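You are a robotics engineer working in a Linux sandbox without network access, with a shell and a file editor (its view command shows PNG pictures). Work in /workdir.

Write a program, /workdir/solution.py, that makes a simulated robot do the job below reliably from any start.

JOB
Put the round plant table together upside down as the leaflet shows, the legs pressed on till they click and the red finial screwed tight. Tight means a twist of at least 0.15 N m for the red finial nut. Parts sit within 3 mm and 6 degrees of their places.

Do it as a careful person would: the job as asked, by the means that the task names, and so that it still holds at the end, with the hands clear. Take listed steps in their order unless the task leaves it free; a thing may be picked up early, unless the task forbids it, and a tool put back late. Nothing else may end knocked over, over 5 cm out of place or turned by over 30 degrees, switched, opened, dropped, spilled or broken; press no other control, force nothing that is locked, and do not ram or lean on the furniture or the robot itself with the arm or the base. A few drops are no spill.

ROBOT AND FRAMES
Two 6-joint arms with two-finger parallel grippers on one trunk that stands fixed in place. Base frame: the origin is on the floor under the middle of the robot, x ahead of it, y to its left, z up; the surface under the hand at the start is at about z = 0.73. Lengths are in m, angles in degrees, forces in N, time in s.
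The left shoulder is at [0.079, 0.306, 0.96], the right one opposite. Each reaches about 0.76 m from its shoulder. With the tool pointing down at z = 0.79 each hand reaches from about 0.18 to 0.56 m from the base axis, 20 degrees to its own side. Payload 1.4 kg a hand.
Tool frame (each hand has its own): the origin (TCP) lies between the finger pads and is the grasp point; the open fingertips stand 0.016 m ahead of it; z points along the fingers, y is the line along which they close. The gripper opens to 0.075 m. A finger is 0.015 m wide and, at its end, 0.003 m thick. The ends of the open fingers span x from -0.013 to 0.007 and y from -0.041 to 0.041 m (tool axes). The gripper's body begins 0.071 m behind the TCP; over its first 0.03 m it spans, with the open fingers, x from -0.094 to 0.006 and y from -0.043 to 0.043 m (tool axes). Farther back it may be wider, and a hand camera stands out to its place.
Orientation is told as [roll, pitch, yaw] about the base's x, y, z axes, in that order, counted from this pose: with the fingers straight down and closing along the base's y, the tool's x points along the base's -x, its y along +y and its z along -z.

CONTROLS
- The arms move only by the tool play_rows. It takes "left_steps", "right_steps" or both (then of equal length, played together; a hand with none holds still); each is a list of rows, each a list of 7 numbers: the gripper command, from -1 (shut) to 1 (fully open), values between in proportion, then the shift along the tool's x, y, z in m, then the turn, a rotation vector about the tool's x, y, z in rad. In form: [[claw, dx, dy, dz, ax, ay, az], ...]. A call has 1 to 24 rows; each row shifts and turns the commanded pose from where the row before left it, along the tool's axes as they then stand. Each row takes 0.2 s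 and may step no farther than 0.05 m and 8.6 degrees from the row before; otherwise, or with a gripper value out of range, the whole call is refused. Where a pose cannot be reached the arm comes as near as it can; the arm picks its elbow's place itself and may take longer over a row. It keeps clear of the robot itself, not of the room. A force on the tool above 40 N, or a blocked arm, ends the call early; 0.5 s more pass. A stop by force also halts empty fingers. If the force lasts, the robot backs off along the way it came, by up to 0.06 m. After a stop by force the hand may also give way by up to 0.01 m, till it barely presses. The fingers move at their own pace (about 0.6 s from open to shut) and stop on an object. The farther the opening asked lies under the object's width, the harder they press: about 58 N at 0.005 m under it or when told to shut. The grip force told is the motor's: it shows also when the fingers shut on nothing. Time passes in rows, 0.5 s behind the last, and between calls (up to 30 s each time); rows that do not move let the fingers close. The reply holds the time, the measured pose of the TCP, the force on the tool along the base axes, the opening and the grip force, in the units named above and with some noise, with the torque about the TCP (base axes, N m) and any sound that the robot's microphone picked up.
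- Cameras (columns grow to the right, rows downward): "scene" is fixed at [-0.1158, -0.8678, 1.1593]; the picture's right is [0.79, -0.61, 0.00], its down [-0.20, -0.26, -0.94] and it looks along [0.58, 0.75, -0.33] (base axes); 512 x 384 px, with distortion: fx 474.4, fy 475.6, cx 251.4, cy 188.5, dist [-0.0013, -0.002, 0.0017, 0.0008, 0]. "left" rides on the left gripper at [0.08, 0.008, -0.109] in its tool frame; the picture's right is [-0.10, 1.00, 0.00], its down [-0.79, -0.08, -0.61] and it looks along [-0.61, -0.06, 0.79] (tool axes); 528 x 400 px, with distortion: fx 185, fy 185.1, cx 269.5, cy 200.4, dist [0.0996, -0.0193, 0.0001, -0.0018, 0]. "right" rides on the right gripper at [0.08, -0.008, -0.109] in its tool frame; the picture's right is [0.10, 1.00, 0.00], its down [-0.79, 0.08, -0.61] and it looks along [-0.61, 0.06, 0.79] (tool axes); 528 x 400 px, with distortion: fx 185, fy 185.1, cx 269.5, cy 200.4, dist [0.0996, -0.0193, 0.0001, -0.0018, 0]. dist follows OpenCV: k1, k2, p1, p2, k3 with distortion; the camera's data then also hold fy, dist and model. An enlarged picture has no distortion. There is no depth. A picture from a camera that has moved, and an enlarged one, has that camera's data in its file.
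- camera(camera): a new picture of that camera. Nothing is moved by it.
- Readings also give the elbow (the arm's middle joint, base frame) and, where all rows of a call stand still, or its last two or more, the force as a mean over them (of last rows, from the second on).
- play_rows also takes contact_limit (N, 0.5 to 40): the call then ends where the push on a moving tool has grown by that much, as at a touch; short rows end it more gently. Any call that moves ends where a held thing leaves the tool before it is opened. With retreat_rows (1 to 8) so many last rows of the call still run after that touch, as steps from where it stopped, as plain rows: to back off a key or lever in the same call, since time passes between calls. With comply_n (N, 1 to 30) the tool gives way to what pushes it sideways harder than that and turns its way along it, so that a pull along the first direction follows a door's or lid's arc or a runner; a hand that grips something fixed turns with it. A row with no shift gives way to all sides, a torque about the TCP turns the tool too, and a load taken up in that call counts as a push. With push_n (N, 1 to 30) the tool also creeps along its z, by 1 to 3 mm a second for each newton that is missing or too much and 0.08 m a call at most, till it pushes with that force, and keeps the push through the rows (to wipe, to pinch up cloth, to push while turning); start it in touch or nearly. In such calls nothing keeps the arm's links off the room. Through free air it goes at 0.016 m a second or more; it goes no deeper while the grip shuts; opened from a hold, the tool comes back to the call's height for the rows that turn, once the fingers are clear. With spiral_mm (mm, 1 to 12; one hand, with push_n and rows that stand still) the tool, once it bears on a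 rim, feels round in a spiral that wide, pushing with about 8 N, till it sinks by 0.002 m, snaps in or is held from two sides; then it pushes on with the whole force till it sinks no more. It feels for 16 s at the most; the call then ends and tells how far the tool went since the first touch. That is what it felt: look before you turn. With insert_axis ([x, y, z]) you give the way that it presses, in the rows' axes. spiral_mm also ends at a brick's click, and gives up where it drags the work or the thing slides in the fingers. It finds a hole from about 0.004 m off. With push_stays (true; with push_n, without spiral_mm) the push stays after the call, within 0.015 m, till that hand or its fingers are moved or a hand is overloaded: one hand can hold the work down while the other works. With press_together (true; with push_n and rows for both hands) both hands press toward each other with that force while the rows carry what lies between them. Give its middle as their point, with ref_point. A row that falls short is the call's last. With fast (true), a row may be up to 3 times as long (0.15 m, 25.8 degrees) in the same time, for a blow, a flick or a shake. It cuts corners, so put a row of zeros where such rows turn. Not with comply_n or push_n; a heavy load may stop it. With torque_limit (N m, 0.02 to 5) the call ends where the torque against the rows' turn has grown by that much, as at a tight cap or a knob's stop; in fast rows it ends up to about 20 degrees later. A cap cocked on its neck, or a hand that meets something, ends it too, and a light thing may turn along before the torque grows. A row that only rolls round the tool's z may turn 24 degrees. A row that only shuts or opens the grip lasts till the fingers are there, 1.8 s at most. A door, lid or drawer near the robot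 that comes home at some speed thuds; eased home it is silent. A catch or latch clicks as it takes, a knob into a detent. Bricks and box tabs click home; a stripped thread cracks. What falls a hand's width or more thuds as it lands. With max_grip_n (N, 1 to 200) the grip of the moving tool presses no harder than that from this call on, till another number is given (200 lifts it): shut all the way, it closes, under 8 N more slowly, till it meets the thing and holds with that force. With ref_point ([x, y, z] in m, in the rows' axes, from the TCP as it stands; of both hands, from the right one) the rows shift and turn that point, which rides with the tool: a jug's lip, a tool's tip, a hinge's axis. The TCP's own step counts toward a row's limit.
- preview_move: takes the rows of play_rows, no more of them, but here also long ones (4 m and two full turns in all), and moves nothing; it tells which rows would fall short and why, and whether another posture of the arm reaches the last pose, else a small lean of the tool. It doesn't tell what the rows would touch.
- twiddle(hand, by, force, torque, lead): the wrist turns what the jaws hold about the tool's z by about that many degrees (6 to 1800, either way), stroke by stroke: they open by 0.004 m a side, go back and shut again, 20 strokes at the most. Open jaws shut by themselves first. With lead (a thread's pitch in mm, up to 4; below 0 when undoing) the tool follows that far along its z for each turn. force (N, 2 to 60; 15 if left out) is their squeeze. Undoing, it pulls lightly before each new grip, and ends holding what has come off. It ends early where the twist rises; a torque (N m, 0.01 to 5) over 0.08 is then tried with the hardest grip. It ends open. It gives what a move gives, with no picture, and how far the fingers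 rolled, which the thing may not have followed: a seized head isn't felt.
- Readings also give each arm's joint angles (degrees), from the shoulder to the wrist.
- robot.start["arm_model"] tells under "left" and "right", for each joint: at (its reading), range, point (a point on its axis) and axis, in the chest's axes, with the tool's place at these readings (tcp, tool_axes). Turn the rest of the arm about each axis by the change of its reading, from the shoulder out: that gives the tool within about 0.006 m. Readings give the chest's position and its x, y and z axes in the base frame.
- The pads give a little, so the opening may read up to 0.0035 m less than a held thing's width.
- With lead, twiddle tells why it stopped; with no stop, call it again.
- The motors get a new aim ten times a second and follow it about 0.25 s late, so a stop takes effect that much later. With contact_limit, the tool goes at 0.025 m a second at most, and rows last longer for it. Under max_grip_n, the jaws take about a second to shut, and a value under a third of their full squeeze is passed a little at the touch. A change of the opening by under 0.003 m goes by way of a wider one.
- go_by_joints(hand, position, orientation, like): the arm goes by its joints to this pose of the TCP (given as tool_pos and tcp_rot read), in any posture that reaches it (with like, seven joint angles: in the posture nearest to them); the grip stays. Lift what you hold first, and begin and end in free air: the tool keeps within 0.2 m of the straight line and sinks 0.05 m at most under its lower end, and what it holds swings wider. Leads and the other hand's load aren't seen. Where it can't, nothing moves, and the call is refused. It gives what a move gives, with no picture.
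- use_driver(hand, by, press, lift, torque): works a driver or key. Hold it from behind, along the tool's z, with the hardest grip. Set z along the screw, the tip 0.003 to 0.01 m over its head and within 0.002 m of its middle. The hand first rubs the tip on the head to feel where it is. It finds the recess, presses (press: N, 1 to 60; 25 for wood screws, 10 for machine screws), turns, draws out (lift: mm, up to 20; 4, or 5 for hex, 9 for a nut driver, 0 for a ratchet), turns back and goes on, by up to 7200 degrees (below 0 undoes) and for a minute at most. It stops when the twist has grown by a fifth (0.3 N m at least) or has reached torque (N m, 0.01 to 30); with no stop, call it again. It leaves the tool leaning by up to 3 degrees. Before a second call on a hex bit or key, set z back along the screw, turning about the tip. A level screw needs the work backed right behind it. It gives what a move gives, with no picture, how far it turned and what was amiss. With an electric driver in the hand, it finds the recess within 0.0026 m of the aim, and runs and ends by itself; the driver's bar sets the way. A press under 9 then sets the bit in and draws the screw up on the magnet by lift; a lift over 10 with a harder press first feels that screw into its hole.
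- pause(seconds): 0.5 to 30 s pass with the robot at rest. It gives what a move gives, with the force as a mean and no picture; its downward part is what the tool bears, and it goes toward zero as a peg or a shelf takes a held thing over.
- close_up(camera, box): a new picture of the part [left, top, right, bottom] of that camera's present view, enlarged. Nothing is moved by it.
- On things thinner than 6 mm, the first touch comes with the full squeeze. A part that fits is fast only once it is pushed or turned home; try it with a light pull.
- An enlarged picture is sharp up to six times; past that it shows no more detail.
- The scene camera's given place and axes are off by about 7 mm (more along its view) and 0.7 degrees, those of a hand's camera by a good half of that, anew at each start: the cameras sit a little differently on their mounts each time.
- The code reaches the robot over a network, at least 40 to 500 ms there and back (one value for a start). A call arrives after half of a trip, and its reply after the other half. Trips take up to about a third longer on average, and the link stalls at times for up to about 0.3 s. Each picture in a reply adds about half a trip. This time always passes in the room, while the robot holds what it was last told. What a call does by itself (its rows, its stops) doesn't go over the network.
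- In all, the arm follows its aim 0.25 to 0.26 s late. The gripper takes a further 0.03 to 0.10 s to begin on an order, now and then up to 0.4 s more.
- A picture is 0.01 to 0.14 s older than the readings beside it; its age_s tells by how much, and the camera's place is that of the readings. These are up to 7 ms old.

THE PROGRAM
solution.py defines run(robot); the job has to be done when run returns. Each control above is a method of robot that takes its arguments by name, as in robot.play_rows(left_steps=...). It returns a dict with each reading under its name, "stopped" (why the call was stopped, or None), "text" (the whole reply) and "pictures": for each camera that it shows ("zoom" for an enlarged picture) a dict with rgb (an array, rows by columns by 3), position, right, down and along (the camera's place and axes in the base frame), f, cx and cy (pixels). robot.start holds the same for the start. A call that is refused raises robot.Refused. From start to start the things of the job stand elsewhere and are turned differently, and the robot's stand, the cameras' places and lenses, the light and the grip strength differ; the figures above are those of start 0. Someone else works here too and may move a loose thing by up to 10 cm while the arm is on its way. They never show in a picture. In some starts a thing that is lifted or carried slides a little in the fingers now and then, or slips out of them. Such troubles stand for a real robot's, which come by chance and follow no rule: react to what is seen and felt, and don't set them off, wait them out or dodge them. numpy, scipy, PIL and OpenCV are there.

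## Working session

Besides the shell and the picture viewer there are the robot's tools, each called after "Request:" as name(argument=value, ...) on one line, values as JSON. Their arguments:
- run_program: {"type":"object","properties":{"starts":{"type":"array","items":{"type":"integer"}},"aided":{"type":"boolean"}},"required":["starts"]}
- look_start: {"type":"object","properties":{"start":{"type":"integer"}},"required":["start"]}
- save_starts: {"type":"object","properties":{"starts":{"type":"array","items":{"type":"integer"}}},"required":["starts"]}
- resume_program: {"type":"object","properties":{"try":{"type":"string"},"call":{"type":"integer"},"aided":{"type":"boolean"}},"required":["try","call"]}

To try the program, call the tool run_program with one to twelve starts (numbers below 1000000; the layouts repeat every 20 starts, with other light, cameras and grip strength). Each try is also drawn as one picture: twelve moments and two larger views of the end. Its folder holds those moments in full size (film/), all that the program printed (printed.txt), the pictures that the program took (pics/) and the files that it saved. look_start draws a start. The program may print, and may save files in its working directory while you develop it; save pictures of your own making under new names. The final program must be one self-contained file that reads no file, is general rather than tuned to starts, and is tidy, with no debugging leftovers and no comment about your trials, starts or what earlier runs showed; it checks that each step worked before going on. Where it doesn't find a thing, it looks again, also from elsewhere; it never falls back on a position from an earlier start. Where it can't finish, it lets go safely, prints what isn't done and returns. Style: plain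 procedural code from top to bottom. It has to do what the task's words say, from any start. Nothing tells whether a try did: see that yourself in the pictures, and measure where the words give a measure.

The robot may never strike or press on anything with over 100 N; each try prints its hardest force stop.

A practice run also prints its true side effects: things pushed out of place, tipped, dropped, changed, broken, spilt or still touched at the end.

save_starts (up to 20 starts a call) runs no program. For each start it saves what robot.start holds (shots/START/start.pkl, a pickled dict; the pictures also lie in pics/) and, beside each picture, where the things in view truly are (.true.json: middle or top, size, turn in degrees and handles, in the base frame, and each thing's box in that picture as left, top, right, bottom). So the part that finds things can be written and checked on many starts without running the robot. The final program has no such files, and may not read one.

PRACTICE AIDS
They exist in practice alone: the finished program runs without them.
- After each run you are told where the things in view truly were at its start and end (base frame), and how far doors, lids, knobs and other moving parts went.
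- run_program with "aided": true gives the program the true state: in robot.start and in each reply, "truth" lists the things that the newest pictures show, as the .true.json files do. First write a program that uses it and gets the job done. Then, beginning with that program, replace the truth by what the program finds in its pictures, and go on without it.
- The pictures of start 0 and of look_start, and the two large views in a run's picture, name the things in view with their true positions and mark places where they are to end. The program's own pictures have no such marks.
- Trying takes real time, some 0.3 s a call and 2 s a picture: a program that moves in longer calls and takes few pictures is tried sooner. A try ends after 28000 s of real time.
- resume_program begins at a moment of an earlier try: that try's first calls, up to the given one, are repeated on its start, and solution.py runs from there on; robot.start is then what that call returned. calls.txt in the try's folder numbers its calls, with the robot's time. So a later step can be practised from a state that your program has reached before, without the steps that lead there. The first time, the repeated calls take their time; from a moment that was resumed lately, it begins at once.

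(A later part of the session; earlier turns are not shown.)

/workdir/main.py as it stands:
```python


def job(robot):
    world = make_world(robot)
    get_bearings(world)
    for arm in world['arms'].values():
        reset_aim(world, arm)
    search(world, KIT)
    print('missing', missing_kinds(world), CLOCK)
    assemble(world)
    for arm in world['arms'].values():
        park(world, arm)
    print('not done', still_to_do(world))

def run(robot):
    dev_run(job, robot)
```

```bash
cd /workdir; ls; wc -l src/*.py; cat mk.sh; cat ed.py
```

```text
W.pkl
build.py
dev.py
e1.py
e2.py
e3.py
e4.py
e5.py
e6.py
e7.py
ed.py
exam.pkl
grid.py
kin.py
kv.py
m1.py
m10.py
m11.py
m12.py
m2.py
m3.py
m4.py
m5.py
m6.py
m7.py
m8.py
m9.py
main.py
mk.sh
mont.py
n.sh
pics
resume.txt
rs.sh
runs
shots
solution.py
src
src_013
src_017
start0
t1.py
t10.py
t11.py
t12.py
t13.py
t14.py
t15.py
t16.py
t17.py
t18.py
t19.py
t2.py
t20.py
t21.py
t22.py
t23.py
t24.py
t25.py
t26.py
t27.py
t28.py
t29.py
t3.py
t30.py
t31.py
t4.py
t5.py
t6.py
t7.py
t8.py
t9.py
tab.py
v
x13.pkl
   212 src/a_geom.py
   113 src/b_shapes.py
   156 src/c_vision.py
   389 src/d_arm.py
   167 src/e_look.py
   283 src/f_find.py
   184 src/g_plan.py
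   126 src/h_watch.py
   408 src/i_work.py
    56 src/y_dev.py
  2094 total
#!/bin/bash
# usage: mk.sh main.py
cat /workdir/src/[a-y]_*.py $1 > /workdir/solution.py
python3 -m pyflakes /workdir/solution.py 2>/dev/null | head; python3 -c "import ast;ast.parse(open('/workdir/solution.py').read())"
def sub(p,*pairs):
    p='/workdir/src/'+p;s=open(p).read()
    for a,b in pairs:
        assert s.count(a)==1,(p,a,s.count(a))
        s=s.replace(a,b)
    open(p,'w').write(s)
def func(p,name,text):
    import re
    p='/workdir/src/'+p;s=open(p).read()
    a=s.index('\ndef '+name+'(')+1;m=re.search(r'\n\n\n(?=\S)',s[a:]);b=a+m.start()+1 if m else len(s)
    text=text.strip('\n')
    open(p,'w').write(s[:a]+text+'\n'+s[b:] if text else s[:a-2]+s[b:])
```

```bash
cd /workdir; cat src/h_watch.py src/g_plan.py
```

```text
# ------------------------------------------------------------------------------------ keeping track of the loose parts

def loose_parts(world):
    return [part for part in resting_parts(world) if 'place' not in part]


def forget(world, part):
    """Strikes a part that is not where it was thought to be, and with it the pictures that still show it there."""
    note('forget', part['kind'], part['T'])  # DEV
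    world.update(parts=without(world['parts'], part), views=[])


def has_gone(world, view, part):
    """Whether a view plainly shows the part's place without the part."""
    inner, others = middle_of(part) + 0.7 * (points_of(part) - middle_of(part)), without(scenery(world), part)
    seen = in_sight(view, inner, others)
    shown = read_map(view, material_maps(world, view)[MATERIALS[part['kind']]], project(view, inner[seen]))
    return (seen.mean() > 0.7 and resolution(view, middle_of(part)) > 0.5 and shown.mean() < -0.7
            and fit_part(world, [view], part, spread(3 * MM, 2 * DEG), 0.004, others)['share'] < 0.55)


def observe(world, arm):
    """Takes a picture with a hand's camera, finds the hand by it and brings the list of loose parts up to date."""
    view = look(world, arm['name'])
    if locate_hand(world, arm, [view]):
        for part in loose_parts(world):
            if has_gone(world, view, part):
                forget(world, part)
        world['views'] = world['views'][-9:] + [view]
    return view


def search(world, kinds):
    """Looks the bench over from ever new places till all parts of these kinds are found or no view is worth taking."""
    cells = bench_grid(world, 0.035) + 0.012 * Z
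    cells = cells[distances(world['fixtures'], cells + 0.04 * Z) > 0]
    near = np.all(np.abs(apply(inverse(world['board']['T']), cells))[:, :2] < (0.22, 0.47), 1)
    weights, known = np.where(near, 1.0, 0.25), np.zeros(len(cells))
    if not any(view['camera'] == 'scene' for view in world['views']):
        for arm in world['arms'].values():
            observe(world, arm)
        world['views'].append(look(world, 'scene'))
    for _ in range(14):
        for view in world['views']:
            if view['camera'] != 'scene':
                known = np.maximum(known, in_sight(view, cells, scenery(world)) * sight_quality(view['T'][:3, 3], cells))
        find_parts(world, world['views'])
        unseen = [box('hand', (-200, 300), (-480, 480), (0, 166))]
        world['unknown'] = [dict(solids=unseen, T=world['board']['T'])] * ('leg' in missing_kinds(world))
        if not set(kinds) & set(missing_kinds(world)):
            break
        offers = [(*vantage(world, arm, cells, lambda seen: np.maximum(seen - 0.8 * known, 0) ** 2 @ weights), arm)
                  for arm in world['arms'].values()]
        worth, goal, arm = max(offers, key=lambda offer: offer[0])
        note('search', missing_kinds(world), arm['name'], worth)  # DEV
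        if not worth:
            break
        travel(world, arm, goal, 0.02)
        observe(world, arm)
    world['unknown'] = []


def tilted(part, vector):
    """A copy of the part, turned about its middle."""
    centre = pose(MIDDLES[part['kind']])
    return dict(part, T=nudged(part['T'] @ centre, np.concatenate([[0, 0, 0], vector])) @ inverse(centre))


def rivals(world, view, part, others):
    """Other poses that a part may have near its own: those that its colour suggests, and leaning ones."""
    kind, steps = part['kind'], np.arange(-45, 46, 3) * MM
    grid = ground_under(world, middle_of(part) + np.stack(np.meshgrid(steps, steps, [0]), -1).reshape(-1, 3))
    shown = unexplained(world, view, MATERIALS[kind], [body for body in others if body.get('kind') in POINTS])
    found = [make_body(kind, T) for stance in STANCES[kind] for T in propose_poses([view], [shown], grid, kind, stance)[:1]]
    if kind in ('nut', 'foot'):
        leans = [*ring(30 * DEG, 0.0, np.arange(4) * 90 * DEG), *ring(90 * DEG, 0.0, np.arange(4) * 45 * DEG)]
        return found + [tilted(first, lean) for first in found[:1] for lean in leans]
    return found + [tilted(first, lean * DEG * first['T'][:3, 0]) for first in found[:1] for lean in (-15, 15)]


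def surroundings(part, margin):
    return points_of(part) + margin * unit(points_of(part) - middle_of(part))


def measure_part(world, view, part):
    """The best fit of a resting part in a close view, from near where it is thought to be."""
    others = without(scenery(world), part)

    def likelihood(fit):
        return fit['merit'] + 0.04 * fit['T'][:3, 2] @ part['T'][:3, 2] - length(middle_of(fit) - middle_of(part))

    fits = [fit_resting(world, [view], part, freedom(part), others)]
    if fits[0]['share'] - fits[0]['spill'] < 0.88 or not fits[0]['good'] or fits[0]['seen'] < 0.95:
        for guess in [part] + rivals(world, view, part, others):
            fits += [fit_resting(world, [view], guess, information, others) for information in (freedom(guess), LOOSE)]
    best = max(fits, key=lambda fit: likelihood(fit) - 0.4 * min(fit['holes'], 0))
    fits.append(fit_resting(world, [view], tilted(best, np.pi * best['T'][:3, 0]), freedom(best), others))
    best = max(fits, key=likelihood)
    note('examine', part['kind'], part['T'], '->', best['T'], *[best[k] for k in ('good', 'share', 'count', 'colour', 'spill', 'seen', 'holes')], [f['merit'] for f in fits])  # DEV
    keep(world, 'examine', view, part=dict(part), best=best)  # DEV
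    return best


def examine(world, arm, part):
    """Measures a loose part closely from where the hand stands."""
    observe(world, arm)
    if not any(part is other for other in world['parts']):
        raise Setback('the %s has gone' % part['kind'])
    fit = measure_part(world, look(world, arm['name'], surroundings(part, 0.012)), part)
    if fit['share'] - fit['spill'] < 0.5:
        forget(world, part)
        raise Setback('the %s is not where it was' % part['kind'])
    part.update(fit)


def review(world, part):
    """Measures a loose part from wherever a hand's camera sees it best."""
    offers = [(*vantage(world, arm, points_of(part)[::8], lambda seen: seen.mean(-1)), arm) for arm in world['arms'].values()]
    worth, goal, arm = max(offers, key=lambda offer: offer[0])
    if not worth:
        forget(world, part)
        raise Setback('no camera gets to see the %s' % part['kind'])
    travel(world, arm, goal, 0.02)
    examine(world, arm, part)


# ------------------------------------------------------------------------------------------------ planning the grips

PINCH = np.array([-2, 0, 9]) * MM
STAND_OFF = 0.06
LIFT = 0.04

# Where the pads may take a part: the point (mm), the axis along which they close, the width there (mm) and a cost.
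STRETCHER_PINCHES = [((x, 0, z), Y, 24, (x - 28) / 60 + (z - 10) / 15) for x in (28, 48, 68) for z in (10, 12.5)]
PINCHES = dict(rail=[((x, 0, z), Y, 13, x / 70 + (z - 18) / 15) for x in (0, 20, 36) for z in (18, 24)]
               + [((x, y, 15), Z, 30, x / 120) for x in (0, 20, 36) for y in (-6, 6)],
               leg=[((0, 0, 128), Y, 24, 0), ((0, 0, 70), Y, 26, 0.5)],
               lower=STRETCHER_PINCHES, upper=STRETCHER_PINCHES,
               nut=[((0, 0, z), Y, 25, abs(z - 9) / 20) for z in (5, 7.5, 10.5, 13)],
               foot=[((0, 0, z), Y, 28, abs(z - 10) / 20) for z in (6.3, 8.3, 11.3, 13.3)])

# A long part swings into line as the pads close on it, so the hand may take it askew: (lean, turn) in degrees.
SKEWS = [(0, 0)] + [(way * lean, way * yaw) for way in (-1, 1) for lean, yaw in ((8, 0), (16, 0), (0, 18), (0, 30), (0, 42))]


def grips_on(kind):
    """All grips on a kind of part: the tool's poses in the part's frame, the widths and the costs."""
    grips = []
    body = [dict(solids=PALM + CAMERA_BOOM, T=np.eye(4))]
    for (point, axis, width, cost), angle in itertools.product(PINCHES[kind], np.arange(0, 360, 7.5) * DEG):
        for closing in (axis,) if kind in ROUND else (axis, -axis):
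            along = turn(angle * axis) @ X
            T = pose(np.array(point) * MM, np.column_stack([np.cross(closing, along), closing, along])) @ pose(-PINCH)
            if distances(body, apply(inverse(T), POINTS[kind]), floor=-1).min() > 6 * MM:
                grips.append((T, width * MM, cost))
    return [np.array(column) for column in zip(*grips)]


def symmetries(kind):
    return np.array([pose(rotation=turn(angle * Z)) for angle in np.arange(0, 360, 15 if kind in ROUND else 180) * DEG])


def skewed(tools, skew):
    """Tool poses, leaned sideways and turned about their pinch points."""
    pinches, lean = spread_out(tools, PINCH[None])[:, 0], skew[0] * DEG
    axes = unit(np.cross(tools[:, :3, 1], Z))
    cross = np.cross(np.eye(3), axes[:, None])
    moved = tools.copy()
    moved[:, :3, :3] = turn(skew[1] * DEG * Z) @ (np.eye(3) + np.sin(lean) * cross + (1 - np.cos(lean)) * cross @ cross) @ tools[:, :3, :3]
    moved[:, :3, 3] = pinches - moved[:, :3, :3] @ PINCH
    return moved


def strain(arm, tools):
    """What speaks against these tool poses: a strong tilt, and joints near their limits (inf beyond them)."""
    costs = np.full(len(tools), np.inf)
    likely = (tools[:, 2, 2] < -0.2) & (np.abs(tools[:, 2, 1]) < 0.55) & (length(tools[:, :2, 3] - arm['base'][:2]) < 0.74)
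    room = room_in_joints(posture_for(arm, tools[likely]))
    costs[likely] = np.where(room > 2 * DEG, 0.8 * (1 + tools[likely, 2, 2]) + np.maximum(1 - room / (16 * DEG), 0) ** 2, np.inf)
    return costs


def crowding(arm, tools, opening, part, bodies):
    """What speaks against these tool poses for being near to things, also on the ways in and up (inf for a touch)."""
    costs, points = np.zeros(len(tools)), hand_points(arm, opening)
    for back, up in ((0, 0), (0, 0.006), (0, LIFT), (STAND_OFF, 0), (0, LIFT / 2), (0.015, 0), (0.035, 0)):
        left = np.flatnonzero(np.isfinite(costs))
        postures = posture_for(arm, pose(up * Z) @ tools[left] @ pose(-back * Z))
        costs[left[room_in_joints(postures) < 0.5 * DEG]] = np.inf
        postures, left = postures[np.isfinite(costs[left])], np.flatnonzero(np.isfinite(costs))
        if len(left):
            gaps = clearance(arm, postures, points, bodies + [part] * (back + up == 0))
            wanted = 0.007 + 0.1 * (back + up)
            costs[left] += np.where(gaps > MM, 0.5 * (back + up > 0) * np.maximum(1 - gaps / wanted, 0) ** 2, np.inf)
    return costs


def free_spots(world, part, count):
    """Poses on the bare felt in which a part may be set down between two grips."""
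    kind, random = part['kind'], world['random']
    ups = dict(rail=(Z, X, X, Y), leg=(Z,), lower=(Z,), upper=(Z,)).get(kind, (Z, X, X, X, -Z))
    poses = np.array([pose((*random.uniform((-0.13, -0.38), (0.13, 0.38)), BOARD_HEIGHT))
                      @ resting_pose(kind, ups[k % len(ups)], random.uniform(0, 2 * np.pi)) for k in range(12 * count)])
    poses = world['board']['T'] @ poses[np.all(np.abs(spread_out(poses, POINTS[kind])[..., :2]) < (0.135, 0.385), (1, 2))]
    bodies = without(scenery(world), part, world['board']) + [dict(world['board'], solids=SOLIDS['board'][2:])]
    return list(poses[distances(bodies, spread_out(poses, POINTS[kind]), floor=0).min(1) > 0.015][:count])


def cheapest_route(costs, first, hops):
    """The cheapest chain of (station, grip) pairs that ends at station 0, and its cost.

    costs[station, grip] is the cost of taking or leaving the part there; first[grip] that of getting it into the hand.
    """
    onward, layers = np.where(np.arange(len(costs)) == 0, 0, np.inf), []
    for _ in range(hops):
        leaving = costs + onward[:, None]
        taking = costs + leaving.min(0)
        layers.append((leaving.argmin(0), taking.argmin(1)))
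        onward = np.concatenate([[0], taking.min(1)[1:]])
    totals = first + leaving.min(0)
    grip = totals.argmin()
    route = [(layers.pop()[0][grip], grip)]
    while route[-1][0] and layers:
        stations, grips = layers.pop()
        grip = grips[route[-1][0]]
        route += [(route[-1][0], grip), (stations[grip], grip)]
    return route, totals.min()


def plan_moves(world, part, goal, spots):
    """How to get a part from where it is to the goal, if need be by setting it down on some of the spots.

    Returns the cost and the steps; each tells the arm, its tool's pose, the opening and the part's pose.
    """
    kind, arms = part['kind'], list(world['arms'].values())
    grips, widths, prices = grips_on(kind)
    holder = next((arm for arm in arms if arm['held'] is part), None)
    if holder:
        grips[0], widths[0], prices[0] = inverse(holder['grip']), holder['opening'] + 2 * MM, 0
    variants, bodies = symmetries(kind) @ grips[:, None], without(scenery(world), part)
    skews = [] if holder else SKEWS[:1] if kind in ROUND else SKEWS
    stations = [(T, SKEWS[0]) for T in [goal] + spots] + [(part['T'], skew) for skew in skews]
    tips = np.array([(6.5, 0, 15.5), (-6.2, 0, 15.5), (-92, 0, -52), (104, 0, -119)]) * MM

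    def rate(station, arm, chosen):
        T, skew = stations[station]
        tools = skewed((T @ variants[chosen]).reshape(-1, 4, 4), skew)
        above = spread_out(tools, tips)[..., 2].min(1) > ground_under(world, apply(T, POINTS[kind]))[:, 2].min() + 1.5 * MM
        costs = np.full(len(tools), np.inf)
        costs[above] = 1 + strain(arm, tools[above]) * (1 if station else 2) + length(skew) / 25
        return tools, costs.reshape(-1, variants.shape[1]) + prices[chosen, None]

    costs = np.array([np.concatenate([rate(station, arm, slice(None))[1].min(1) for arm in arms])
                      for station in range(len(stations))], np.float32)
    unchecked, steps, count = np.ones(costs.shape, np.float32), {}, 1 + len(spots)
    for attempt in range(1500):
        guessed = costs + unchecked * (0.05 + 0.005 * attempt)
        if holder:
            first = np.where(np.arange(costs.shape[1]) == len(grips) * (holder is arms[1]), 0, np.inf)
        else:
            first = guessed[count:].min(0)
        route, total = cheapest_route(guessed[:count], first, 4 if spots else 1)
        if not holder:
            route.insert(0, (count + guessed[count:, route[0][1]].argmin(), route[0][1]))
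        doubtful = [pair for pair in (route[0], route[-1], *route) if unchecked[pair]]
        if np.isinf(total):
            break
        if not doubtful:
            note('plan', kind, total, attempt, [(steps[p]['arm']['name'], int(np.arccos(-steps[p]['tool'][2, 2]) / DEG), stations[p[0]][1], float(costs[p])) for p in route])  # DEV
            return total, [steps[pair] for pair in route]
        station, column = doubtful[0]
        arm, grip = arms[column // len(grips)], column % len(grips)
        (T, skew), (tools, (found,)) = stations[station], rate(station, arm, [grip])
        opening, usable = widths[grip] + (12 + 0.7 * length(skew)) * MM, np.isfinite(found)
        found[usable] += crowding(arm, tools[usable], opening, dict(part, T=T), bodies)
        costs[station, column], unchecked[station, column] = found.min(), 0
        steps[station, column] = dict(arm=arm, tool=tools[found.argmin()], opening=opening, width=widths[grip], T=T,
                                      grip=inverse(variants[grip, found.argmin()]), skew=length(skew) * DEG)
    return np.inf, []


def next_step(world, part, goal):
    """The next thing to do with a part on its way to the goal: where to take it or, once held, where to leave it."""
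    cost, steps = plan_moves(world, part, goal, [])
    for count in (120, 300):
        if cost > 4 + len(steps) if count == 120 else not steps:
            cost, steps = plan_moves(world, part, goal, part.get('via', []) + free_spots(world, part, count))
    if not steps:
        raise Setback('no grip leads the %s to its place' % part['kind'])
    part['via'] = [step['T'] for step in steps[1:-1]]
    return steps[0]


def places_for(kind):
    """The poses, in the frame of the table's top, in which the parts of a kind are put on; the nut is only started."""
    if kind == 'rail':
        return [pose(rotation=turn(k * 90 * DEG * Z)) @ pose((0.06, 0, 0.016), turn(90 * DEG * Z)) for k in range(4)]
    if kind in ('leg', 'foot'):
        return [pose(np.array([*at, 16 if kind == 'leg' else 163]) * MM) for at in CORNERS]
    return [pose(0.169 * Z)] if kind == 'nut' else [pose(0.151 * Z, turn(yaw * DEG * Z)) for yaw in (45, 135)]


def next_place(world, part):
    """The free place for a part that lies farthest from the arm nearest to it, so that nothing gets walled in."""
    taken, mouths = [other['place'] for other in world['parts'] if 'place' in other], MOUTHS[part['kind']]
    free = [T for T in places_for(part['kind']) if all(length(apply(T, mouths[0]) - apply(place, mouths)).min() > 0.005 for place in taken)]
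    base = min((arm['base'] for arm in world['arms'].values()), key=lambda base: length(base - middle_of(part)))
    return max(free, key=lambda T: length((world['top']['T'] @ T)[:3, 3] - base))
```

```bash
cd /workdir; cat src/i_work.py main.py src/y_dev.py
```

```text
# --------------------------------------------------------------------------------------------- taking and leaving parts

def park(world, arm):
    """Takes an arm out of the way, to its own side."""
    goal = np.array([55 * arm['side'], 0, 10, 80, 0, 0]) * DEG
    if length(goal - arm['angles']) > 5 * DEG:
        travel(world, arm, goal)


def held_part(arm):
    return dict(arm['held'], T=hand_pose(arm) @ arm['grip'])


def measure_grip(world, arm, view, shift, tilt):
    """Measures how the held part sits between the fingers, and tells if that worked.

    Since it was last known it has likely moved by no more than shift and tilt; a farther slide needs plainer evidence.
    """
    hand, part = hand_pose(arm), held_part(arm)
    pinch, axes = hand @ pose(PINCH), np.kron(np.eye(2), hand[:3, :3])
    bare, fits = dict(view, hands=hand_bodies(hand, arm['opening'])), []
    for widening, lean in ((1, 0), (3, 0), (3, -12), (3, 12), (4, -25), (4, 25)):
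        information = axes @ spread(shift * [widening, 1, widening], tilt * widening) @ axes.T
        steps = search_steps(resolution(view, pinch[:3, 3]) * widening * (max(shift) + max(tilt) * 0.04) / MM)
        fit = fit_pose([bare], [part], scenery(world), pinch, information, steps[:1] + steps,
                       pinch @ pose(rotation=turn(lean * DEG * Y)))
        slide = twist_between(pinch, fit['T'])
        fit = judge(world, [bare], {**part, **fit, 'T': fit['T'] @ inverse(pinch) @ part['T']}, scenery(world))
        fits.append(dict(fit, merit=fit['merit'] - min(0.08, 10 * length(slide[:3]) + 0.3 * length(slide[3:]))))
        if fit['share'] - fit['spill'] > 0.87:
            break
    best = max(fits, key=lambda fit: fit['merit'])
    note('grip', twist_between(np.eye(4), inverse(pinch) @ best['T'] @ inverse(part['T']) @ pinch), [(f['share'], f['merit']) for f in fits], best['count'], arm['opening'] / MM)  # DEV
    keep(world, 'grip', bare, part=part, best=best, hand=hand, opening=arm['opening'], shift=shift, tilt=tilt)  # DEV
    if best['share'] > 0.4:
        arm['grip'] = inverse(hand) @ best['T']
    return best['share'] > 0.4


def back_off(world, arm, way):
    """Moves the hand by as much of this way as the arm can reach."""
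    for share in (1, 0.7, 0.4):
        T = shifted(hand_pose(arm), share * way)
        if room_in_joints(posture_for(arm, T)) > 0:
            return glide(world, arm, T)


def let_go(world, arm, opening):
    """Eases the arm, opens the fingers and draws them back."""
    if arm['held']:
        arm['held']['T'], arm['held'] = held_part(arm)['T'], None
    ease(world, arm, opening)
    back_off(world, arm, -STAND_OFF * hand_pose(arm)[:3, 2])


def take(world, arm, part, step):
    """Picks a loose part up, unless a close look shows that it lies otherwise than the step was planned for."""
    before = part['T']
    park(world, other_arm(world, arm))
    travel(world, arm, reach(arm, step['tool'] @ pose(-STAND_OFF * Z)), step['opening'])
    examine(world, arm, part)
    if part['kind'] in ROUND:
        part['T'] = pose(part['T'][:3, 3], swing(before[:3, 2], part['T'][:3, 2]) @ before[:3, :3])
    tool = part['T'] @ inverse(before) @ step['tool']
    change = twist_between(step['tool'], tool)
    if length(change[:3]) > 0.008 or length(change[3:]) > 6 * DEG:
        return
    glide(world, arm, tool @ pose(-0.024 * Z))
    home_in(world, arm, tool @ pose(-0.022 * Z), [PINCH], (2, 6), 2, tool[:3, 2] / -tool[2, 2])
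    glide(world, arm, tool @ pose(-0.001 * Z), pace=0.01)
    home_in(world, arm, tool, [PINCH], (2.5, 1.8), 3)
    set_fingers(world, arm, 0)
    note('closed', arm['opening'] / MM, arm['squeeze'], twist_between(tool, hand_pose(arm)))  # DEV
    if not -5 * MM < arm['opening'] - step['width'] < 4 * MM + 0.02 * step['skew']:
        let_go(world, arm, max(step['opening'], arm['opening'] + 0.01))
        raise Setback('the fingers missed the %s' % part['kind'])
    offset = apply(inverse(hand_pose(arm)) @ tool, PINCH) - PINCH
    arm.update(held=part, grip=shifted(step['grip'], offset * [1, 0, 1]))
    world['views'] = []
    back_off(world, arm, LIFT * Z)
    view = look(world, arm['name'], surroundings(held_part(arm), 0.012))
    measure_grip(world, arm, view, np.array([2, 0.7, 2]) * MM, np.array([2, 3, 2]) * DEG + 0.2 * step['skew'])


def set_down(world, arm, step):
    """Leaves the held part on the felt."""
    travel(world, arm, reach(arm, shifted(step['tool'], 0.03 * Z)))
    observe(world, arm)
    glide(world, arm, shifted(step['tool'], 0.006 * Z))
    home_in(world, arm, shifted(step['tool'], 0.003 * Z), [PINCH], (1.5, 2), 2)
    bear(world, arm, [reach(arm, shifted(step['tool'], height * MM * Z)) for height in (1, -1, -3)], 0, PINCH)
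    let_go(world, arm, step['opening'])


# ---------------------------------------------------------------------------------------------- joining the parts

# How far each part slides on over its dowels, tenons or stud.
ENTRY = dict(rail=10 * MM, leg=16 * MM, lower=21 * MM, upper=21 * MM, nut=1 * MM, foot=9 * MM)
MOUTHS = {kind: np.array([solid['middle'] for solid in SOLIDS[kind]
                          if solid['paint'] == PAINT['hole'] and solid['middle'][2] < MM]) for kind in KIT}


def tool_over(world, arm, place, offset):
    """The hand's pose that holds its part at this offset from a place on the table's top."""
    return shifted(world['top']['T'] @ place, offset) @ inverse(arm['grip'])


def offsets_from(world, part, place):
    """How far the mouths of a part's holes are from where they belong."""
    return apply(part['T'], MOUTHS[part['kind']]) - apply(world['top']['T'] @ place, MOUTHS[part['kind']])


def sight(world, arm, place):
    """Finds the hand, the table and the held part in one close picture of the place."""
    around = ring(0.05, np.array([[-0.01], [0.02]]), np.arange(8) * np.pi / 4).reshape(-1, 3)
    view = look(world, arm['name'], np.vstack([apply(world['top']['T'] @ place, around), points_of(held_part(arm))]))
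    if locate_hand(world, arm, [view]):
        locate_top(world, view)
    measure_grip(world, arm, view, np.array([1, 0.4, 1]) * MM, np.array([0.7, 2, 0.7]) * DEG)


def stirring(count, force):
    """Level forces that go round, grow and end, to help a part find its way and slide on."""
    return ring(np.append(np.linspace(0.3, 1, count - 2), [0, 0]) * force, 0.0, np.arange(count) * 60 * DEG)


def press(world, arm, place, heights, forces, first=()):
    """Leads the held part through these heights over its place under these forces, and tells how high it stays."""
    postures = [*first, *(reach(arm, tool_over(world, arm, place, height * Z)) for height in heights)]
    bear(world, arm, postures, forces, arm['grip'][:3, 3])
    note('press', heights[-1] / MM, forces[-1] * MM, list(offsets_from(world, held_part(arm), place)), arm['force'] * MM)  # DEV
    return offsets_from(world, held_part(arm), place)[:, 2].max()


def start_on(world, arm, place, aside):
    """Lines the held part up just over its dowels and dips it onto them; tells how high it then is."""
    kind, seat = arm['held']['kind'], (world['top']['T'] @ place)[:3, 3]
    entry, shoulder = ENTRY[kind], np.eye(6)[1]
    # A leg comes down outside its corner, since the rails' ends leave it next to no room.
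    outside = (kind == 'leg') * 0.08 * (seat - world['top']['T'][:3, 3]) * [1, 1, 0]
    glide(world, arm, tool_over(world, arm, place, outside + (entry + 8 * MM) * Z))
    home_in(world, arm, tool_over(world, arm, place, outside + (entry + 7 * MM) * Z), apply(arm['grip'], MOUTHS[kind]), (4, 4), 3)
    sight(world, arm, place)
    # The dip is the shoulder's alone, which makes its way certain.
    motion = jacobian(joint_frames(arm, arm['angles']), seat + entry * Z)[:3] @ shoulder
    way = motion / -motion[2]
    home_in(world, arm, tool_over(world, arm, place, aside + (entry - 0.5 * MM) * Z - 4 * MM * way),
            apply(arm['grip'], MOUTHS[kind]), (0.7, 3), 7, way)
    gap = offsets_from(world, held_part(arm), place)[:, 2].max() - entry
    dip = [arm['angles'] + shoulder * depth / -motion[2] for depth in np.linspace(0.3, 1, 3) * (gap + 3.5 * MM)]
    return press(world, arm, place, entry - np.array([5, 6]) * MM, np.array([0, 0, 0, 0, 0, -1])[:, None] * Z, dip + dip[-1:])


def seat(world, arm, place, aside):
    """One try at putting the held part on its dowels or tenons and pressing it home; tells if it then sits."""
    part, entry = arm['held'], ENTRY[arm['held']['kind']]
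    height = start_on(world, arm, place, aside)
    if abs(height - entry) < 3.5 * MM:
        height = press(world, arm, place, [entry - 4 * MM] * 14, stirring(14, 2.2) - Z)
    if height > entry - 3.5 * MM:
        return False
    height = press(world, arm, place, [height / 2, 0, 0, 0], np.array([1, 3, 5, 5])[:, None] * -Z)
    for force in (7, 10):
        if 'clicked' in part if part['kind'] == 'leg' else height < 0.5 * MM:
            break
        height = press(world, arm, place, [0] * 10, stirring(10, 2) - force * Z)
    if part['kind'] == 'leg':
        return 'clicked' in part
    ease(world, arm)
    sight(world, arm, place)
    note('final', part['kind'], list(offsets_from(world, held_part(arm), place)))  # DEV
    return length(offsets_from(world, held_part(arm), place) + 0.7 * MM * Z).max() < 2.8 * MM


def mount(world, arm, place):
    """Joins the held part to the table, aiming a little aside each time if it does not go on."""
    part = arm['held']
    for attempt in range(6):
        aside = ring(1.2 * MM * (attempt > 1), 0.0, attempt * np.pi / 2)
        try:
            if (start_nut if part['kind'] == 'nut' else seat)(world, arm, place, aside):
                return
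        except Stop:
            if 'clicked' in part:
                return
    back_off(world, arm, LIFT * Z)
    raise Setback('the %s does not go on' % part['kind'])


def inspect(world, arm, newest):
    """Checks in a close picture that a part sits in its place, and its neighbours too; what doesn't is loose again."""
    view = look(world, arm['name'], surroundings(newest, 0.05))
    if not locate_hand(world, arm, [view]):
        return
    locate_top(world, view)
    for part in landmarks(world)[2:]:
        if 'clicked' in part or 'turned' in part or distances([newest], points_of(part)).min() > 0.01:
            continue
        seated = fit_part(world, [view], part, spread(0.6 * MM, DEG), 0.002, without(scenery(world), part))
        note('confirm', part['kind'], part is newest, list(offsets_from(world, seated, part['place'])), seated['share'], seated['seen'])  # DEV
        keep(world, 'confirm', view, part=dict(part), best=seated) if part is newest else None  # DEV
        if seated['seen'] > 0.4 and seated['share'] < 0.7:
            free = measure_part(world, view, part)
            if free['share'] > max(0.7, seated['share'] + 0.2) and length(offsets_from(world, free, part['place'])).max() > 3 * MM:
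                print('The %s is not in its place.' % part['kind'])
                part.update(free)
                del part['place']
            elif has_gone(world, view, part):
                forget(world, part)


# -------------------------------------------------------------------------------------------------- the finial nut

THREAD = 6 * MM
PITCH = 1 * MM
TIGHT = 0.15
NUT_OPENING = 41 * MM


def spun(T, angle):
    """T turned clockwise about its own upright axis."""
    return T @ pose(rotation=turn(-angle * Z))


def stroke_for(world, arm, T, grip):
    """The pose from which the hand can turn a nut at T farthest with this grip, and how far that is."""
    starts = np.array([spun(T, angle) for angle in np.arange(0, 360, 15) * DEG])
    usable = strain(arm, starts @ inverse(grip)) < 1.0
    usable[usable] = np.isfinite(crowding(arm, starts[usable] @ inverse(grip), NUT_OPENING, make_body('nut', T), scenery(world)))
    runs = [len(list(itertools.takewhile(bool, np.roll(usable, -first)[:13]))) for first in range(24)]
    first = max(range(24), key=lambda first: runs[first] + 0.5 * usable[first - 1] + 0.4 * usable[(first + 13) % 24])
    return starts[first], (runs[first] - 1) * 15 * DEG


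def arc(arm, T, first, last):
    """The postures that lead the hand round a nut at T, between these angles."""
    angles = np.linspace(first, last, 2 + int(abs(last - first) / (15.5 * DEG)))
    return [reach(arm, spun(T, angle) @ inverse(arm['grip'])) for angle in angles[1:]]


def wind(world, arm, T, first, last, push, **options):
    """Turns the nut at T between these angles, unless the move is stopped; tells the angle reached."""
    try:
        bear(world, arm, arc(arm, T, first, last), -push * Z, arm['grip'][:3, 3], pace=0.045, **options)
    except Stop:
        return (first + last) / 2 + twist_between(hand_pose(arm) @ arm['grip'], spun(T, (first + last) / 2))[5]
    return last


def twist_felt(arm, T):
    return arm['torque'][2] + np.cross(hand_pose(arm)[:3, 3] - T[:3, 3], arm['force'])[2]


def start_nut(world, arm, place, aside):
    """One try at starting the held nut on its stud; tells if it then holds against a light push to either side."""
    if start_on(world, arm, place, aside) > ENTRY['nut'] + 3 * MM:
        return False
    T, span = stroke_for(world, arm, world['top']['T'] @ place, arm['grip'])
    wind(world, arm, T, 0, span, 3, torque_limit=0.3)
    posture, ends = arm['angles'], []
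    for way in (1, -1):
        bear(world, arm, [posture] * 3, way * 1.5 * hand_pose(arm)[:3, 1], arm['grip'][:3, 3])
        ends.append(middle_of(held_part(arm)))
    note('final nut play', ends[0] - ends[1])  # DEV
    if length(ends[0] - ends[1]) < 5.5 * MM:
        bear(world, arm, [posture] * 3, 0, arm['grip'][:3, 3])
        return True
    follow(world, arm, arc(arm, shifted(T, 3 * MM * Z), span, 0))
    return False


def grip_nut(world, arm, T):
    home_in(world, arm, T @ inverse(arm['grip']), [PINCH], (2, 2), 2)
    set_fingers(world, arm, 0)
    if not 21 * MM < arm['opening'] < 27 * MM:
        let_go(world, arm, NUT_OPENING)
        raise Setback('the fingers missed the nut')


def go_to_nut(world, T):
    """Brings the hand that can turn a nut at T farthest over it; tells the arm and its stroke."""
    grips = grips_on('nut')[0]
    grips = inverse(grips[np.isclose(spread_out(grips, PINCH[None])[:, 0, 2], 10.5 * MM) & (grips[:, 2, 2] < -0.75)])
    offers = [(arm, grip, *stroke_for(world, arm, T, grip)) for arm in world['arms'].values() for grip in grips]
    arm, grip, T, span = max(offers, key=lambda offer: offer[3] - offer[1][2, 2] - length(hand_pose(offer[0])[:3, 3] - T[:3, 3]))
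    note('stroke', arm['name'], span / DEG, grip)  # DEV
    if span <= 0:
        raise Setback('no hand can turn the nut')
    park(world, other_arm(world, arm))
    travel(world, arm, reach(arm, T @ inverse(grip) @ pose(-0.04 * Z)), NUT_OPENING)
    locate_top(world, observe(world, arm))
    arm['grip'] = grip
    return arm, T[:3, :3], span


def tighten(world, nut):
    """Screws the started nut down stroke by stroke; once it binds, by small steps till the twist is well past tight."""
    down = shifted(places_for('nut')[0], -THREAD * Z)
    arm, start, span = go_to_nut(world, world['top']['T'] @ down)
    glide(world, arm, pose(nut['T'][:3, 3], start) @ inverse(arm['grip']))
    # While the nut runs free, the twist that is felt is only the friction of the thread and of the joints.
    running, rises, angle, binds = nut.setdefault('running', [0.1]), [], 0, False
    while nut.setdefault('turned', 0) < 1.5 * 2 * np.pi * THREAD / PITCH:
        T = pose(nut['T'][:3, 3], start)
        if angle > span - 4 * DEG:
            ease(world, arm, NUT_OPENING)
            follow(world, arm, arc(arm, shifted(T, 2 * MM * Z), angle, 0), pace=0.045)
            angle = 0
        if arm['claw'] > -1:
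            grip_nut(world, arm, T)
        before = angle
        if binds:
            # Bearing down keeps the table from turning along.
            angle = wind(world, arm, T, angle, angle + 4 * DEG, 7)
            rises.append(twist_felt(arm, T) - np.median(running))
            binds = len(rises) < 3 or max(rises[-3:]) > TIGHT / 2
        else:
            angle = wind(world, arm, T, angle, span, 4, torque_limit=0.25)
            running, rises = running + [twist_felt(arm, T)] * int(angle == span), []
            binds = angle != span
        note('wind', angle / DEG, twist_felt(arm, T), inverse(T) @ hand_pose(arm) @ arm['grip'])  # DEV
        nut.update(turned=nut['turned'] + max(angle - before, 4 * DEG), running=running)
        nut['place'] = shifted(down, max(THREAD - PITCH * nut['turned'] / (2 * np.pi), 0) * Z)
        set_top(world, world['top']['T'])
        if len(rises) > 8 or sum(rises[-2:]) / 2 > 1.5 * TIGHT:
            break
    let_go(world, arm, NUT_OPENING)
    view = look(world, arm['name'], surroundings(nut, 0.04))
    locate_hand(world, arm, [view])
    locate_top(world, view)
    fit = fit_part(world, [view], nut, spread((0.5 * MM, 0.5 * MM, 2 * MM), DEG), 0.004, without(scenery(world), nut))
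    note('final tight', rises, nut['turned'] / DEG, offsets_from(world, fit, down)[0], fit['share'])  # DEV
    keep(world, 'confirm', view, part=dict(nut), best=fit)  # DEV
    if sum(rises[-2:]) / 2 < TIGHT or offsets_from(world, fit, down)[0, 2] > 2 * MM:
        raise Setback('the nut is not down and tight')
    nut['tight'] = True


# --------------------------------------------------------------------------------------------------- the whole job

def install(world, part):
    """Brings a loose part to its place, with as many changes of grip as that takes."""
    place = next_place(world, part)
    goal = world['top']['T'] @ place
    for _ in range(14):
        step = next_step(world, part, goal)
        arm = step['arm']
        if not arm['held']:
            take(world, arm, part, step)
        elif step['T'] is not goal:
            set_down(world, arm, step)
        else:
            T = stroke_for(world, arm, goal, arm['grip'])[0] if part['kind'] == 'nut' else step['tool'] @ arm['grip']
            place = level_pose(place @ inverse(goal) @ T, place[2, 3])
            travel(world, arm, reach(arm, tool_over(world, arm, place, LIFT * Z)))
            locate_top(world, observe(world, arm))
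            mount(world, arm, place)
            part.update(place=place, T=world['top']['T'] @ place)
            arm['held'] = None
            let_go(world, arm, step['opening'])
            return inspect(world, arm, part)
    raise Setback('the %s gets no nearer to its place' % part['kind'])


def still_to_do(world):
    """The steps that are left, in the leaflet's order: kinds of parts to put on, and the tightening."""
    built = [part['kind'] for part in world['parts'] if 'place' in part]
    built += ['tightening' for part in world['parts'] if 'tight' in part]
    order = ('rail', 'leg', 'lower', 'upper', 'nut', 'tightening', 'foot')
    return [kind for kind in order for _ in range(KIT.get(kind, 1) - built.count(kind))]


def choose_part(world, kind):
    """The part to go on with: one that is in hand, else the handiest of this kind that has given the least trouble."""
    for arm in world['arms'].values():
        if arm['held']:
            return arm['held']
    if missing_kinds(world):
        search(world, [kind])
    parts = [part for part in loose_parts(world) if part['kind'] == kind]
    if not parts:
        raise Setback('no %s is to be seen' % kind)
    return min(parts, key=lambda part: part.get('tries', 0) + min(length(middle_of(part) - arm['base'])
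                                                                  for arm in world['arms'].values()))


def assemble(world):
    """Works through the steps; after a setback it tries again, till too many have come without any headway."""
    setbacks, fewest = 0, len(still_to_do(world))
    while still_to_do(world) and setbacks < 7:
        kind = still_to_do(world)[0]
        try:
            checkpoint(world)  # DEV
            if kind == 'tightening':
                note('===== tighten')  # DEV
                tighten(world, next(part for part in world['parts'] if part['kind'] == 'nut'))
            else:
                part = choose_part(world, kind)
                note('=====', part['kind'], part['T'])  # DEV
                part['tries'] = part.get('tries', 0) + 1
                install(world, part)
        except Setback as setback:
            print('Setback:', setback)
            note('SETBACK', setback)  # DEV
        left = len(still_to_do(world))
        setbacks, fewest = (setbacks + 1) * (left >= fewest), min(left, fewest)


def job(robot):
    world = make_world(robot)
    get_bearings(world)
    for arm in world['arms'].values():
        reset_aim(world, arm)
    search(world, KIT)
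    print('missing', missing_kinds(world), CLOCK)
    assemble(world)
    for arm in world['arms'].values():
        park(world, arm)
    print('not done', still_to_do(world))

def run(robot):
    dev_run(job, robot)


# DEVBLOCK
import pickle, time, traceback
NOTES = []
CLOCK = [0.0, 0]
ECHO = [False]
def fmt(a):
    if isinstance(a, np.ndarray):
        if a.shape == (6,): return '[%.1f %.1f %.1f|%.2f %.2f %.2f]' % (*(a[:3] / MM), *(a[3:] / DEG))
        if a.shape == (3,): return '(%.1f %.1f %.1f)' % tuple(a / MM)
        if a.shape == (4, 4): return '<%.1f %.1f %.1f yaw %.1f tilt %.1f>' % (*(a[:3, 3] / MM), np.arctan2(a[1, 0], a[0, 0]) / DEG, np.arccos(np.clip(a[2, 2], -1, 1)) / DEG)
        return np.array2string(a, precision=3, suppress_small=True)
    if isinstance(a, (float, np.floating)): return '%.3g' % a
    if isinstance(a, (list, tuple)): return '[' + ' '.join(fmt(b) for b in a) + ']'
    return str(a)
def note(*a):
    line = '%d %.0fs ' % (CLOCK[1], CLOCK[0]) + ' '.join(fmt(b) for b in a)
    NOTES.append(line)
    if ECHO[0]: print(line)
class Recorder:
    def __init__(self, robot):
        self.robot, self.start, self.Refused, self.log = robot, robot.start, robot.Refused, []
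    def __getattr__(self, name):
        def call(**k):
            t = time.time()
            try:
                r = getattr(self.robot, name)(**k)
            except self.Refused as e:
                self.log.append((name, k, str(e), 0)); note('REFUSED', name, e); raise
            self.log.append((name, k, r, time.time() - t))
            CLOCK[0] = r.get('clock', CLOCK[0]); CLOCK[1] = len(self.log)
            extra = [l for l in r['text'].split('\n') if not l.startswith(('clock', 'left_', 'right_', 'chest', 'taken', 'left joints', 'right joints')) and 'times; it has' not in l]
            if extra or r['stopped']: note('TEXT', name, r['stopped'], extra)
            return r
        return call
def dev_run(job, robot):
    rec = Recorder(robot); t = time.time(); c = time.process_time()
    try:
        job(rec)
    except Exception:
        print(traceback.format_exc()[-900:])
    print('calls', len(rec.log), 'pics', sum(n in ('camera', 'close_up') for n, *_ in rec.log), 'real %.0f cpu %.0f' % (time.time() - t, time.process_time() - c))
    open('notes.txt', 'w').write('\n'.join(NOTES) + '\n')
    pickle.dump(KEPT, open('kept.pkl', 'wb'))
    slim = lambda r: r if isinstance(r, str) else dict(r, pictures={c: {k: v for k, v in p.items() if k != 'rgb'} for c, p in r['pictures'].items()})
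    pickle.dump((rec.start, [(n, k, slim(r), t) for n, k, r, t in rec.log]), open('log.pkl', 'wb'))
KEPT = []
def keep(world, tag, view, **more):
    v = dict(view, rgb=cv2.imencode('.png', view['rgb'].astype(np.uint8))[1]); v.pop('maps', None)
    KEPT.append(dict(tag=tag, call=CLOCK[1], view=v, scenery=[dict(b) for b in scenery(world)], gains=dict(world['gains']), **more))
def checkpoint(world):
    pickle.dump(dict(world, robot=None, lenses={k: dict(v, rgb=None) for k, v in world['lenses'].items()}, views=[]), open('world_%d.pkl' % CLOCK[1], 'wb'))
def restore(robot, path):
    world = pickle.load(open(path, 'rb')); world['robot'] = robot
    return world
```

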